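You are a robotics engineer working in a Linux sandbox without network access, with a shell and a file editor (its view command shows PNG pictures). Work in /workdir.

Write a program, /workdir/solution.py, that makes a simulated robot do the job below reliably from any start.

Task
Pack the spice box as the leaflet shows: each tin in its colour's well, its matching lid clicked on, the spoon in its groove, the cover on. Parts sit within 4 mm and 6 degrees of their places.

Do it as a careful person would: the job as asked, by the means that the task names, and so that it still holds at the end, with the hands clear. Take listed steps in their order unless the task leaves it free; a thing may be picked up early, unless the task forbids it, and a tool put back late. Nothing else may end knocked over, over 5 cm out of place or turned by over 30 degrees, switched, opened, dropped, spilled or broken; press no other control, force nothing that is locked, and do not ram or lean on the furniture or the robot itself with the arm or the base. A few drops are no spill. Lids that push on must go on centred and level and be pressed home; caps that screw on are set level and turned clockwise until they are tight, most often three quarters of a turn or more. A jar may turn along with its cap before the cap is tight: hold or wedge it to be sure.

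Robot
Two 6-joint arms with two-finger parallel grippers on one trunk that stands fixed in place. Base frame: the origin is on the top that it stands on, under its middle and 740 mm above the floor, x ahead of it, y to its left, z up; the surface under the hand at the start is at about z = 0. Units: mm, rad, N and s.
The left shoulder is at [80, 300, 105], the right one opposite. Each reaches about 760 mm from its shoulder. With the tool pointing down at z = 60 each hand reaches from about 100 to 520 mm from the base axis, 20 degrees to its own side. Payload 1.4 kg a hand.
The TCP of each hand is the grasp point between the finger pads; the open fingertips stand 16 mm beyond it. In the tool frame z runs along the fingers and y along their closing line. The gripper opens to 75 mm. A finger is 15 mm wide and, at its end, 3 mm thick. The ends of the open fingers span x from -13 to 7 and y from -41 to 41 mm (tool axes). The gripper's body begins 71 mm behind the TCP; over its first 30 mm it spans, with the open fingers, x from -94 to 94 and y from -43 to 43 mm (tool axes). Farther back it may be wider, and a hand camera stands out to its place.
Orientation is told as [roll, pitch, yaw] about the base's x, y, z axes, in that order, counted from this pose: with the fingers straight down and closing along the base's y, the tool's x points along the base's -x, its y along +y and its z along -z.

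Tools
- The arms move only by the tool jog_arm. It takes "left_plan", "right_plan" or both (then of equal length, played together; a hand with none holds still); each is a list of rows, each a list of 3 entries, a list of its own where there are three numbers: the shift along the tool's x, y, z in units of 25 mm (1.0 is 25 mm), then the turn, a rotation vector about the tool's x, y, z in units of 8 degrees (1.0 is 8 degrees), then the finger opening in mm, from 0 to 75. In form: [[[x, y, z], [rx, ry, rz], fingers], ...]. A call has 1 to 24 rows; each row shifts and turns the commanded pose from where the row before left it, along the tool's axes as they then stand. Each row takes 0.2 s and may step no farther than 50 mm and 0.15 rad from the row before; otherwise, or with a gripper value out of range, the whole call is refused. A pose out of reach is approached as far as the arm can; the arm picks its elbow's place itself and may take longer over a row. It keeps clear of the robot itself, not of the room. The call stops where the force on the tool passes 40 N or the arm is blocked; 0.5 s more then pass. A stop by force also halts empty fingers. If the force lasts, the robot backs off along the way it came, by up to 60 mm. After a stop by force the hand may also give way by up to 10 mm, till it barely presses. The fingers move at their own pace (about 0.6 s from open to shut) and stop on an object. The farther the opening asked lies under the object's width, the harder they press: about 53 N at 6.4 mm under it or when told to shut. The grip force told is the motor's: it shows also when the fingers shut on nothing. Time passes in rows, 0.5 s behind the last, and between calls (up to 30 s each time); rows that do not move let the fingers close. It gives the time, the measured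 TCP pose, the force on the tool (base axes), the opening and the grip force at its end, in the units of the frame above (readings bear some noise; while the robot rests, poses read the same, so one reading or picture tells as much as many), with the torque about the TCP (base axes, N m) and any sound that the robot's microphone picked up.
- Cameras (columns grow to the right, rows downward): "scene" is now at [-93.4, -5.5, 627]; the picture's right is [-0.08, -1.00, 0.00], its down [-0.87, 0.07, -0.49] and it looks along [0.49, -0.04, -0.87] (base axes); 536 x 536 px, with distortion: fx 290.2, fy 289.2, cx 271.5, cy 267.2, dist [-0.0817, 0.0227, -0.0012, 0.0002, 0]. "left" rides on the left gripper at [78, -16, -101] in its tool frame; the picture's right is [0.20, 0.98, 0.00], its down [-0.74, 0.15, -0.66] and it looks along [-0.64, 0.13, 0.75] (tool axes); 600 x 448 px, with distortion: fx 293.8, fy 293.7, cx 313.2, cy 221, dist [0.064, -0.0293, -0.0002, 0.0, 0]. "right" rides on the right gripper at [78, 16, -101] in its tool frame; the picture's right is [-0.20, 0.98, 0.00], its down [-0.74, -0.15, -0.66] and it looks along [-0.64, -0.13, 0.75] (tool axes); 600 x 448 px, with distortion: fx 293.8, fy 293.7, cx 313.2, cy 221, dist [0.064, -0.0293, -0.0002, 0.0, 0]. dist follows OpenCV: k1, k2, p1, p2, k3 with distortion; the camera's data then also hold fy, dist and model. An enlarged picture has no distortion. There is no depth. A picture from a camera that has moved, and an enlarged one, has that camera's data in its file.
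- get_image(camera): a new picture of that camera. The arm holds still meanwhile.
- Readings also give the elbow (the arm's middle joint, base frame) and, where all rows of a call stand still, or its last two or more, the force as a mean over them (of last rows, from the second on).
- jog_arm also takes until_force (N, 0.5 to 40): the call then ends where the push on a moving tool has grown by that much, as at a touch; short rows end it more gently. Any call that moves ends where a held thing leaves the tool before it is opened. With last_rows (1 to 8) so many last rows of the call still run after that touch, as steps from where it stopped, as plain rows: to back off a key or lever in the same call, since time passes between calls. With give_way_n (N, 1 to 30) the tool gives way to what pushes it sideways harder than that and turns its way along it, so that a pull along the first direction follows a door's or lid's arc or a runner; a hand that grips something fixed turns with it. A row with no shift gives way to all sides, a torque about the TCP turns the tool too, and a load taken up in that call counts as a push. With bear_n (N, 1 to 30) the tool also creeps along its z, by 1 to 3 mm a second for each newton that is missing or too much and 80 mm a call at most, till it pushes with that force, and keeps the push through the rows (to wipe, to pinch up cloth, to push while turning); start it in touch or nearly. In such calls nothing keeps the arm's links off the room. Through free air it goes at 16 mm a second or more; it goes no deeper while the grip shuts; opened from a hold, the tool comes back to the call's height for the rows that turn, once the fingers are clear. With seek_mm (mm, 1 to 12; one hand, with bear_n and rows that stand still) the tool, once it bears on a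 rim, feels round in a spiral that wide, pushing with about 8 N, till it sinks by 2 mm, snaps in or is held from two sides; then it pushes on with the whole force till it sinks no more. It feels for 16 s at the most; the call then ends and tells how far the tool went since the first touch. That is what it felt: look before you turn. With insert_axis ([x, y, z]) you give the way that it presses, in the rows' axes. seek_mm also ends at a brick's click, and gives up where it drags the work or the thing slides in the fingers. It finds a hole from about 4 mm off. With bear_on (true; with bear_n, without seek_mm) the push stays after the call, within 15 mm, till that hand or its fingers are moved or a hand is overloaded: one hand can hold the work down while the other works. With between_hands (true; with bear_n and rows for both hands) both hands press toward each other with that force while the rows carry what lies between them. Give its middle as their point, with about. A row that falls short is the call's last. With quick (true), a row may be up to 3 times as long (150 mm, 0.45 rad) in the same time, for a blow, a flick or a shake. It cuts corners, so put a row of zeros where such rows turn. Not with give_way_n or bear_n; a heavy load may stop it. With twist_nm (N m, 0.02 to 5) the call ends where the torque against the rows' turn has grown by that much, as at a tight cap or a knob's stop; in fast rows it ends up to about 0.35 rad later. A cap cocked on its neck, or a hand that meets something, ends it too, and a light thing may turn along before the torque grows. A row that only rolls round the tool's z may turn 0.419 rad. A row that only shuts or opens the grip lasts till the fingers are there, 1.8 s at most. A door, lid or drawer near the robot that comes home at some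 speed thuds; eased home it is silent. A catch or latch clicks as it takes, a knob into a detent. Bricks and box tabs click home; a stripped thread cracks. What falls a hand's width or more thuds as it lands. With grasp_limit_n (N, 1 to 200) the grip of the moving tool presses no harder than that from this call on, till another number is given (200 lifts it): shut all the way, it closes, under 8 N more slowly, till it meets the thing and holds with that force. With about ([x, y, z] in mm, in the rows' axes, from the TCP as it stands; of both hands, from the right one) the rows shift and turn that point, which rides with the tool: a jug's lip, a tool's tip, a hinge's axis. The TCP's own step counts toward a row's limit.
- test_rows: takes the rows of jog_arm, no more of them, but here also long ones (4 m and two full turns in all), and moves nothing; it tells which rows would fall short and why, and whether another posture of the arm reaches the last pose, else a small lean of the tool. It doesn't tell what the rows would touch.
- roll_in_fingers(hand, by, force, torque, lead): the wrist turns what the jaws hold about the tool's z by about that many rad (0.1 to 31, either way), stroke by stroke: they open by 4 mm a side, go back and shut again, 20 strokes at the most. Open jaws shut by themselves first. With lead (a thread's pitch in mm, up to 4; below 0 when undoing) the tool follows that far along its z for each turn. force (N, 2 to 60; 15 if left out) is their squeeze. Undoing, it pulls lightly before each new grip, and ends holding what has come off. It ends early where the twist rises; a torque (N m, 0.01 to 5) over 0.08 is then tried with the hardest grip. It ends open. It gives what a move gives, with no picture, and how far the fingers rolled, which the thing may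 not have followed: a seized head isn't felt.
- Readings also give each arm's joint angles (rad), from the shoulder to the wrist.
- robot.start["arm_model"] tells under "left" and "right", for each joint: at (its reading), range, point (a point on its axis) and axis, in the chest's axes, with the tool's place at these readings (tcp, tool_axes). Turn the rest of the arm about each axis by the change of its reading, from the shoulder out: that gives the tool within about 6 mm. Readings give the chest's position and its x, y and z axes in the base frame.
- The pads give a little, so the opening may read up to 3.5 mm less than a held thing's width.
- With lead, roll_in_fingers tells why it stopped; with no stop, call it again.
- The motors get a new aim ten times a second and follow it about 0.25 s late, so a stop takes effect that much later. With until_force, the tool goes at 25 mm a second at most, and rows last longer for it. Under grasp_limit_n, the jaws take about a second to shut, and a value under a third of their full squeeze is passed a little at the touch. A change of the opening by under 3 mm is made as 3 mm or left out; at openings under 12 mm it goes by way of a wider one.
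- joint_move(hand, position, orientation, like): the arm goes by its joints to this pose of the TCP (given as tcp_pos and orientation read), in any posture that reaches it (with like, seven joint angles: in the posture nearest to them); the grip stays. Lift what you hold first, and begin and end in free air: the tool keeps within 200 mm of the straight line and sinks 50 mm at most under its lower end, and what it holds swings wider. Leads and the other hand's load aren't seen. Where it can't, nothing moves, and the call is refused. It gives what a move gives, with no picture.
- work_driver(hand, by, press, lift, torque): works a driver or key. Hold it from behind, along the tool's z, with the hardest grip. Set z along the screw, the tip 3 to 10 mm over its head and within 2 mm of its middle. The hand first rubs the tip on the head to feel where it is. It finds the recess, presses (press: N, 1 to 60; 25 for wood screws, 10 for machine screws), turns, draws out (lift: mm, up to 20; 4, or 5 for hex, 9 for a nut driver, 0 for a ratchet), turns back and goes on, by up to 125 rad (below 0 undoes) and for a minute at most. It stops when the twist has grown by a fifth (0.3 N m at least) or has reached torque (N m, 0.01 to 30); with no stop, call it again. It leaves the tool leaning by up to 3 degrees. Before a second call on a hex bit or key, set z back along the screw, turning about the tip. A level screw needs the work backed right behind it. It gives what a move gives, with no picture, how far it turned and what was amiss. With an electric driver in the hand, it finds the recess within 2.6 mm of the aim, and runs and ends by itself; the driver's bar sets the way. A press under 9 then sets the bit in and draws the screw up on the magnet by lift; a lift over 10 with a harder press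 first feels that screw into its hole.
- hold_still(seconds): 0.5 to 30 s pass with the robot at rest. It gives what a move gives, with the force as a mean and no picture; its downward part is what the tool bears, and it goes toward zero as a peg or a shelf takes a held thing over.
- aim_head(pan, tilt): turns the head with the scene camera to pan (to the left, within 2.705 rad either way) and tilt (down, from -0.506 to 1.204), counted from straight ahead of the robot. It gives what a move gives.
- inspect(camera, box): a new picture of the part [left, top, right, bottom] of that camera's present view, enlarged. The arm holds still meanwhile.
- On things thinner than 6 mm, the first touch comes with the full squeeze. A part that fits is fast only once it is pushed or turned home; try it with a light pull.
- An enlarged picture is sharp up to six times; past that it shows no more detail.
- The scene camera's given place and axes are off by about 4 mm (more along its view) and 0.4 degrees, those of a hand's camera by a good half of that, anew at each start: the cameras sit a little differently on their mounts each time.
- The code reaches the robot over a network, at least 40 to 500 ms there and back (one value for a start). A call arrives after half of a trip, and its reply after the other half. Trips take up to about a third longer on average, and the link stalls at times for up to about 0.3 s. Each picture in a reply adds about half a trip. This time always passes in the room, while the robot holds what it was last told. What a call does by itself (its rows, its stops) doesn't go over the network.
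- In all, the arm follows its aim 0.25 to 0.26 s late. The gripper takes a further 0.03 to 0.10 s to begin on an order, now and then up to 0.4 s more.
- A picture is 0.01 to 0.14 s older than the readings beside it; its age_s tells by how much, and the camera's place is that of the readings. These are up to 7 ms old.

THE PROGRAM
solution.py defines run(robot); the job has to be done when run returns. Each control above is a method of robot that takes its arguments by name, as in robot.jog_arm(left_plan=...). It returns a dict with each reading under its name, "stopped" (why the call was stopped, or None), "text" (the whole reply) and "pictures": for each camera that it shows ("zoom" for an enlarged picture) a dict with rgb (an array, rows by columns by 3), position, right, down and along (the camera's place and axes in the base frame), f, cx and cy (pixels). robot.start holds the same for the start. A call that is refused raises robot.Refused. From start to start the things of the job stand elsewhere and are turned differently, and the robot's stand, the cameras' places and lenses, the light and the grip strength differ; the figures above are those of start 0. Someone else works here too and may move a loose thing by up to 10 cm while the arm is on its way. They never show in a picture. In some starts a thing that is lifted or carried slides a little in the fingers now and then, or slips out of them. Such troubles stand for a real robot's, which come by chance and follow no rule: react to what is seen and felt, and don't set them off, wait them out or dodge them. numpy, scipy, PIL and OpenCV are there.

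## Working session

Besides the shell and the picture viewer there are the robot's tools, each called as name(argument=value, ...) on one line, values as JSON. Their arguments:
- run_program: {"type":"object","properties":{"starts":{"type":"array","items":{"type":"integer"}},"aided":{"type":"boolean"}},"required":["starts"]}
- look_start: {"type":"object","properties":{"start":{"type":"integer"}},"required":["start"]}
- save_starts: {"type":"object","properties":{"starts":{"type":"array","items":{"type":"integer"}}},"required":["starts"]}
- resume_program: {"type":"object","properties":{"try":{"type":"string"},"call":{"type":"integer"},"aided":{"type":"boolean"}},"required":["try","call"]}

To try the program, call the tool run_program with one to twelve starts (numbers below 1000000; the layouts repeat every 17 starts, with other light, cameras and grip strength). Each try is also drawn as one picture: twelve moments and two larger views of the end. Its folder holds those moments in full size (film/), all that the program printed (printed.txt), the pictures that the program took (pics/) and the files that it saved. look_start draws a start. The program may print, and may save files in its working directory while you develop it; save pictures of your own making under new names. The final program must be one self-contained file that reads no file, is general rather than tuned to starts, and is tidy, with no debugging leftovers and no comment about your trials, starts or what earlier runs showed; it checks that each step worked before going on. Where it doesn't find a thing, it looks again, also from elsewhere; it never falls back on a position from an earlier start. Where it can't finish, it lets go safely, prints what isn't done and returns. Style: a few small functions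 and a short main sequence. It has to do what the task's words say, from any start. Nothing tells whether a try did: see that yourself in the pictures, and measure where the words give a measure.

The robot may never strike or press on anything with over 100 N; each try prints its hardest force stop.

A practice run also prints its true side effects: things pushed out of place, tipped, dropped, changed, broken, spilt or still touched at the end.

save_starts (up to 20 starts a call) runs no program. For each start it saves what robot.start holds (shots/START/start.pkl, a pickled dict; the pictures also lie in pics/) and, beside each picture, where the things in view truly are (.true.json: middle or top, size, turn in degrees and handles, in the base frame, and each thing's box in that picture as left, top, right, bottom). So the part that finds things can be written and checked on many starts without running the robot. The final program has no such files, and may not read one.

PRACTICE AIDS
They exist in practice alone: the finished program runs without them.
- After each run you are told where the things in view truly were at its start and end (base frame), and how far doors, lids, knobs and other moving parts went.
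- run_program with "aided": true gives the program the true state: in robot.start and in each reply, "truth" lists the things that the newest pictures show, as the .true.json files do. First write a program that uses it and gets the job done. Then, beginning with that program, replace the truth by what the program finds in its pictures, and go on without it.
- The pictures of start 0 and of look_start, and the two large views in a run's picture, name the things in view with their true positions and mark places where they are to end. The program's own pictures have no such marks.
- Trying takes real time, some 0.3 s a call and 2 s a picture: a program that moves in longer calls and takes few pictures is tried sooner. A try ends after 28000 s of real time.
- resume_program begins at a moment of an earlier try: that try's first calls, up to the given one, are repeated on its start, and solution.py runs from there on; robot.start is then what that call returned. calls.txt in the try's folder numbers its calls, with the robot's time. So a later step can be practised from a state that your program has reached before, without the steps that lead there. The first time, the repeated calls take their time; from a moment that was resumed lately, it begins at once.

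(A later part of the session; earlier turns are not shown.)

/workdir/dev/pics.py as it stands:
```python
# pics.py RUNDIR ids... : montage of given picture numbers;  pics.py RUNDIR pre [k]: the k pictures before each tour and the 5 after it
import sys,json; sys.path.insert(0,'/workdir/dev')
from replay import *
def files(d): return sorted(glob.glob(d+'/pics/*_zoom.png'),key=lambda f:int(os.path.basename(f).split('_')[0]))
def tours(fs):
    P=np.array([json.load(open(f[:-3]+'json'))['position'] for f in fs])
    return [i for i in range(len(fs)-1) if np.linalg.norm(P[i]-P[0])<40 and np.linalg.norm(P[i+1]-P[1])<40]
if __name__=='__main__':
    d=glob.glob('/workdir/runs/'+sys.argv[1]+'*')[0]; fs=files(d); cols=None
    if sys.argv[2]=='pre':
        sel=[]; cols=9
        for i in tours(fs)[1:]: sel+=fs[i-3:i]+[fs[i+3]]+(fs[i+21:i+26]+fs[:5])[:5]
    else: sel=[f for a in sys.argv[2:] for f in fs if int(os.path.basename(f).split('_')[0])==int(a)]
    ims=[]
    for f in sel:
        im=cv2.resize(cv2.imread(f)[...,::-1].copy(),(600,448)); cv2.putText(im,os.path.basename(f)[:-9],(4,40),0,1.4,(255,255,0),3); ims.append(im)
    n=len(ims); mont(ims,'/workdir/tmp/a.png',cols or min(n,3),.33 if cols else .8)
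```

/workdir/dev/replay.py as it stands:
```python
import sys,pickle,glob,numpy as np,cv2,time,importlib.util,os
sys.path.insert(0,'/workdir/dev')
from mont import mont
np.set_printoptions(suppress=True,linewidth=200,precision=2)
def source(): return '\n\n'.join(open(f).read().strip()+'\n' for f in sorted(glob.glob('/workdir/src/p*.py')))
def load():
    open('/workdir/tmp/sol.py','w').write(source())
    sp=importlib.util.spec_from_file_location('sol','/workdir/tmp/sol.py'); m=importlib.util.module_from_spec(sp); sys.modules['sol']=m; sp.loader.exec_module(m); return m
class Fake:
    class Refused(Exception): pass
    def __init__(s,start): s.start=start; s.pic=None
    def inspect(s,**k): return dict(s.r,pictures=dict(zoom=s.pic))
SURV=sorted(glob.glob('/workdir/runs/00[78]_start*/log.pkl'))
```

View /workdir/runs/052_start183/film.png

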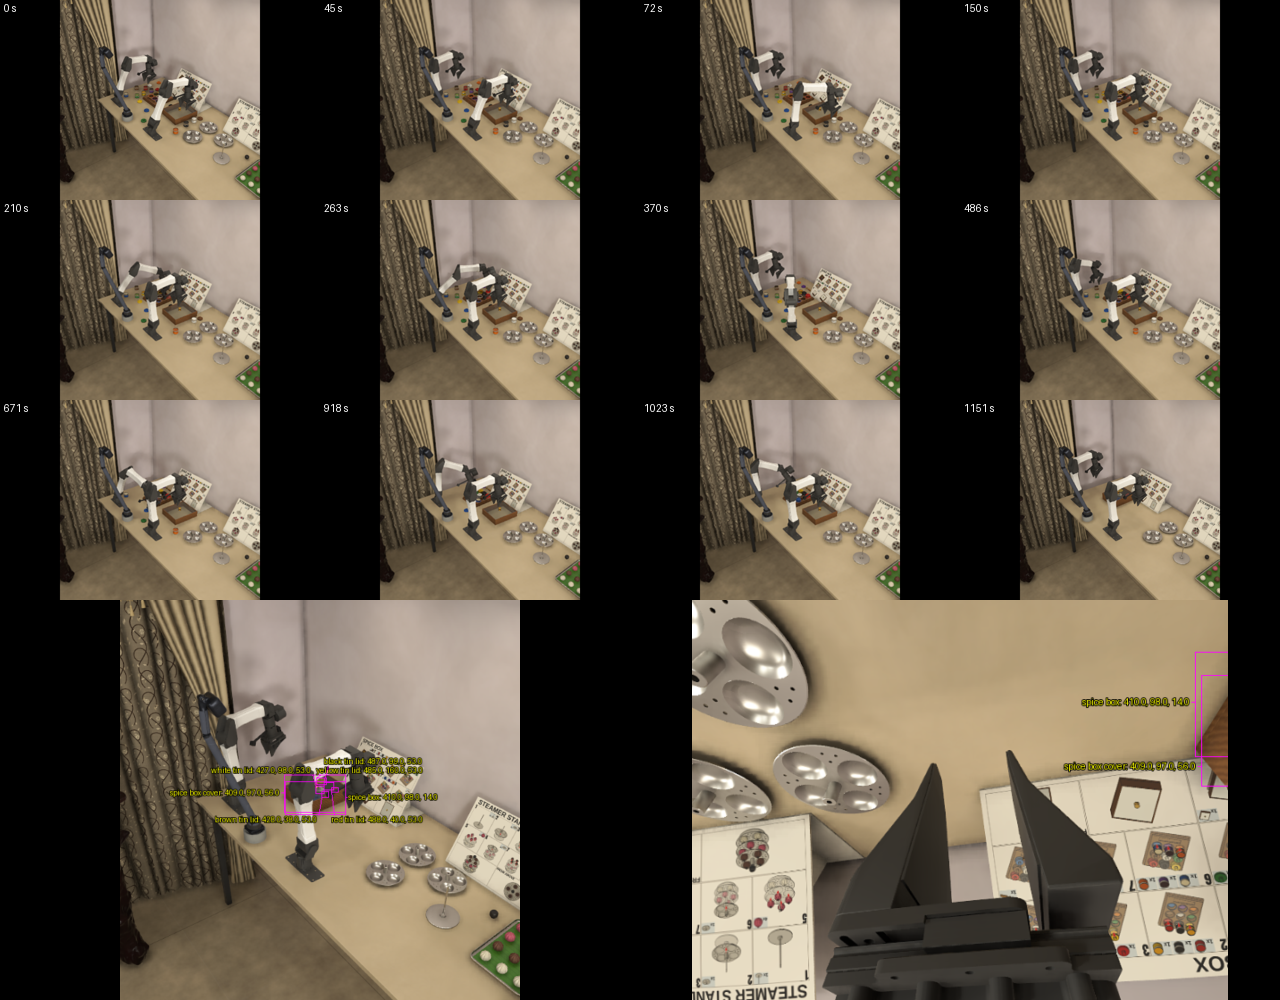

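```bash
cd /workdir && sed -n 965,990p solution.py; sed -n 1165,1225p solution.py; python dev/pics.py 052_start180 pre; cp tmp/a.png tmp/p180.png; python dev/pics.py 052_start184 pre; cp tmp/a.png tmp/p184.png; python dev/pics.py 052_start183 pre; cp tmp/a.png tmp/p183.png; python -c "
import cv2,numpy as np
ims=[cv2.imread(f'/workdir/tmp/p{s}.png') for s in (180,183,184)]
w=max(i.shape[1] for i in ims)
cv2.imwrite('/workdir/tmp/a.png',np.vstack([np.pad(i,((0,8),(0,w-i.shape[1]),(0,0))) for i in ims]))"; grep -v "test_rows" runs/052_start183/calls.txt | awk '{$1="";$2="";print}' | sort | uniq -c | sort -rn | head
```

```text
            points = np.r_[points, loop(arm.load.solids(arm.hold)[0][:16], 12)[:, :3]]
        best, most = None, -np.inf
        for height, reach in product(range(60, 230, 10), (np.inf, 400)):
            way = arm.swing(arm.over(arm.pose, height), arm.over(goal, height), reach)
            swept = carry(np.array(way), points)
            room = min([15, swept[..., 2].min() - 32] + [thing.distance(swept).min() for thing in self.others(arm.load)])
            if room > most + 1:
                best, most = way, room
            if most > 14:
                break
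        return best + [goal]

    def travel(self, arm, goal):
        self.clear_for(arm)
        arm.anchor()
        arrived = arm.move(*self.route(arm, goal))
        if arm.load:
            self.check_hold(arm)
        if not arrived:
            raise Trouble(f"the {arm.side} arm was stopped on its way")

    def clear_for(self, arm):
        """Send the other arm to where it waits."""
        if self.busy not in (None, arm):
            self.travel(self.busy, hand_pose(*LOOKOUTS[self.busy.side][-1]))
        self.busy = arm

    def search_box(self):
        fits = [find_box(view, self.box, level(self.box.pose), (60, 60, 2, 0.3, 0.3, 15)) for _, view, _ in self.tour()]
        self.place_box(max(fits, key=lambda one: one.count * one.share ** 3).pose)
        self.lost_box = False

    # ---- handling

    def check_hold(self, arm):
        arm.load.last = position(arm.pose)
        if abs(arm.width - arm.load.grip.width) > 5:
            lost, arm.load = arm.load, None
            lost.lose("is not in the fingers")

    def look_at_load(self, arm):
        """Measure how the load sits in the fingers; returns the picture with the load blanked out."""
        self.check_hold(arm)
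        pose = arm.pose @ arm.hold
        view = arm.look(position(pose), arm.load.zoom)
        found = refit(view, arm.load, pose, arm.load.give)
        arm.hold = inv(arm.pose) @ found.pose
        return view.without(arm.load.opaque(found.pose))

    def look_at(self, arm, thing):
        """Measure from close by where a thing stands."""
        view = arm.look(position(thing.pose), thing.zoom)
        sight = line(position(view.pose), position(thing.pose), 20)[:-3, :3]
        for other in self.around(thing, thing.pose):
            if other in self.parts and other.distance(sight).min() < 20:
                view = view.without(other.opaque(other.pose))
        found = refit(view, thing, thing.pose, (5, 5, 4, 5, 5, 5) if thing.tilted else (5, 5, 4, 1.5, 1.5, 2))
        if thing.guesses and found.share < 0.6:
            found = refit_fallen(view, thing, found)
        if not recognised(view, thing, found, [part for part in self.parts if type(part) is type(thing)]):
            self.spot([arm.look()], [thing], position(thing.pose), 140)
            raise Trouble(f"the {thing.name} is not where it was")
        expected, thing.pose = thing.pose, way_up([view], thing, found.pose) if thing.guesses else found.pose
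        if norm(gap(expected, thing.pose)[3:]) > 0.4:
            raise Trouble(f"the {thing.name} lies another way up")

    def pick(self, arm, thing, hand, hold):
        """Steer the fingers round a thing by sight, shut them and lift it."""
        grasp = inv(thing.handle) @ hand
        self.travel(arm, raised(hand, HOVER))
        for height in (25, 0, 0, 0, 0):
            self.look_at(arm, thing)
            goal = drawn_up(thing.handle @ grasp, height)
            if height == 0 and norm(gap(arm.pose, goal)[:3]) < 2.5:
                break
            if not arm.move(goal, stride=15):
                raise Trouble(f"the arm was stopped at the {thing.name}")
            if arm.force[2] > 18:
                thing.lose("has something in its way")
        arm.fingers(0)
        arm.load, arm.hold = thing, hold
        self.check_hold(arm)
        thing.guesses.clear()
        arm.move(raised(arm.pose, 25), stride=15)
        self.look_at_load(arm)

    def approach(self, arm, goals):
    419   s jog_arm
    237   s inspect
      1   s joint_move
```

View /workdir/tmp/a.png

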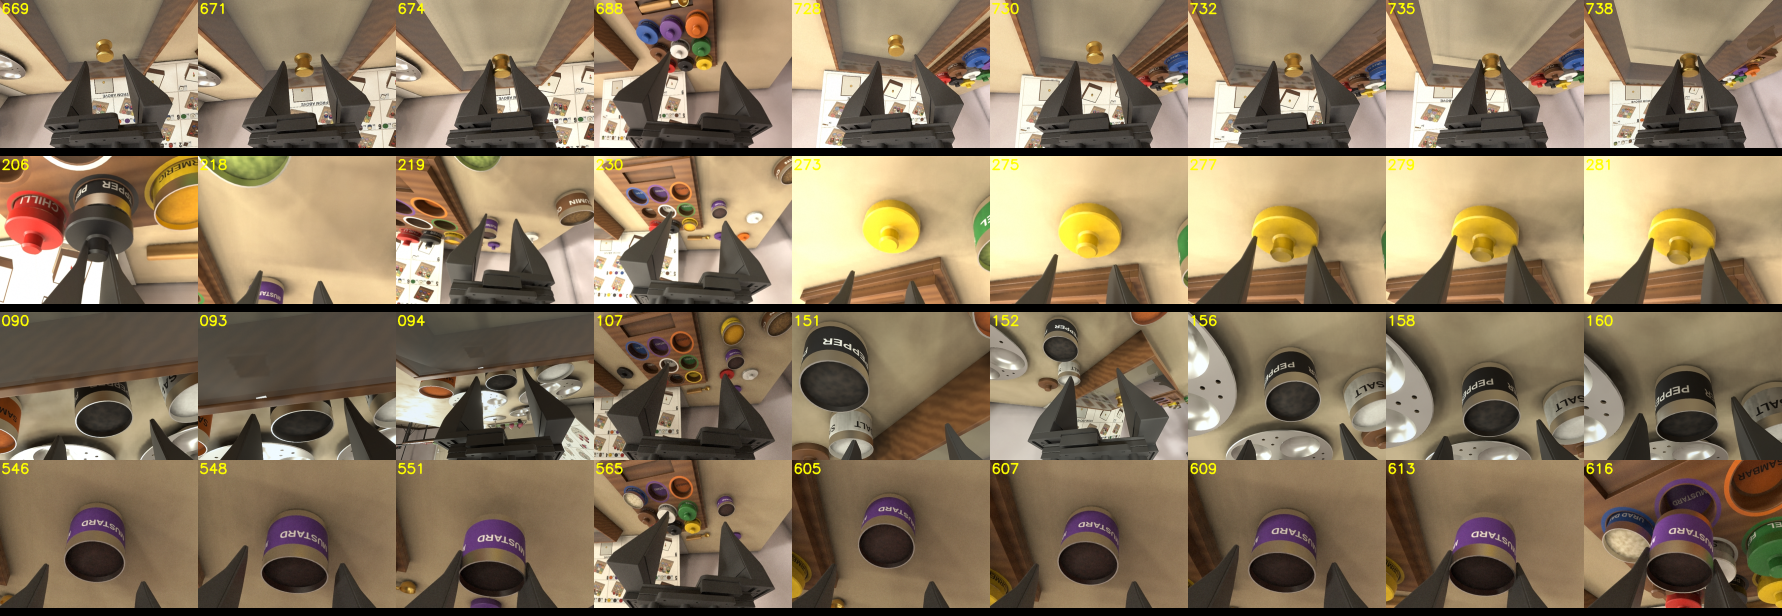

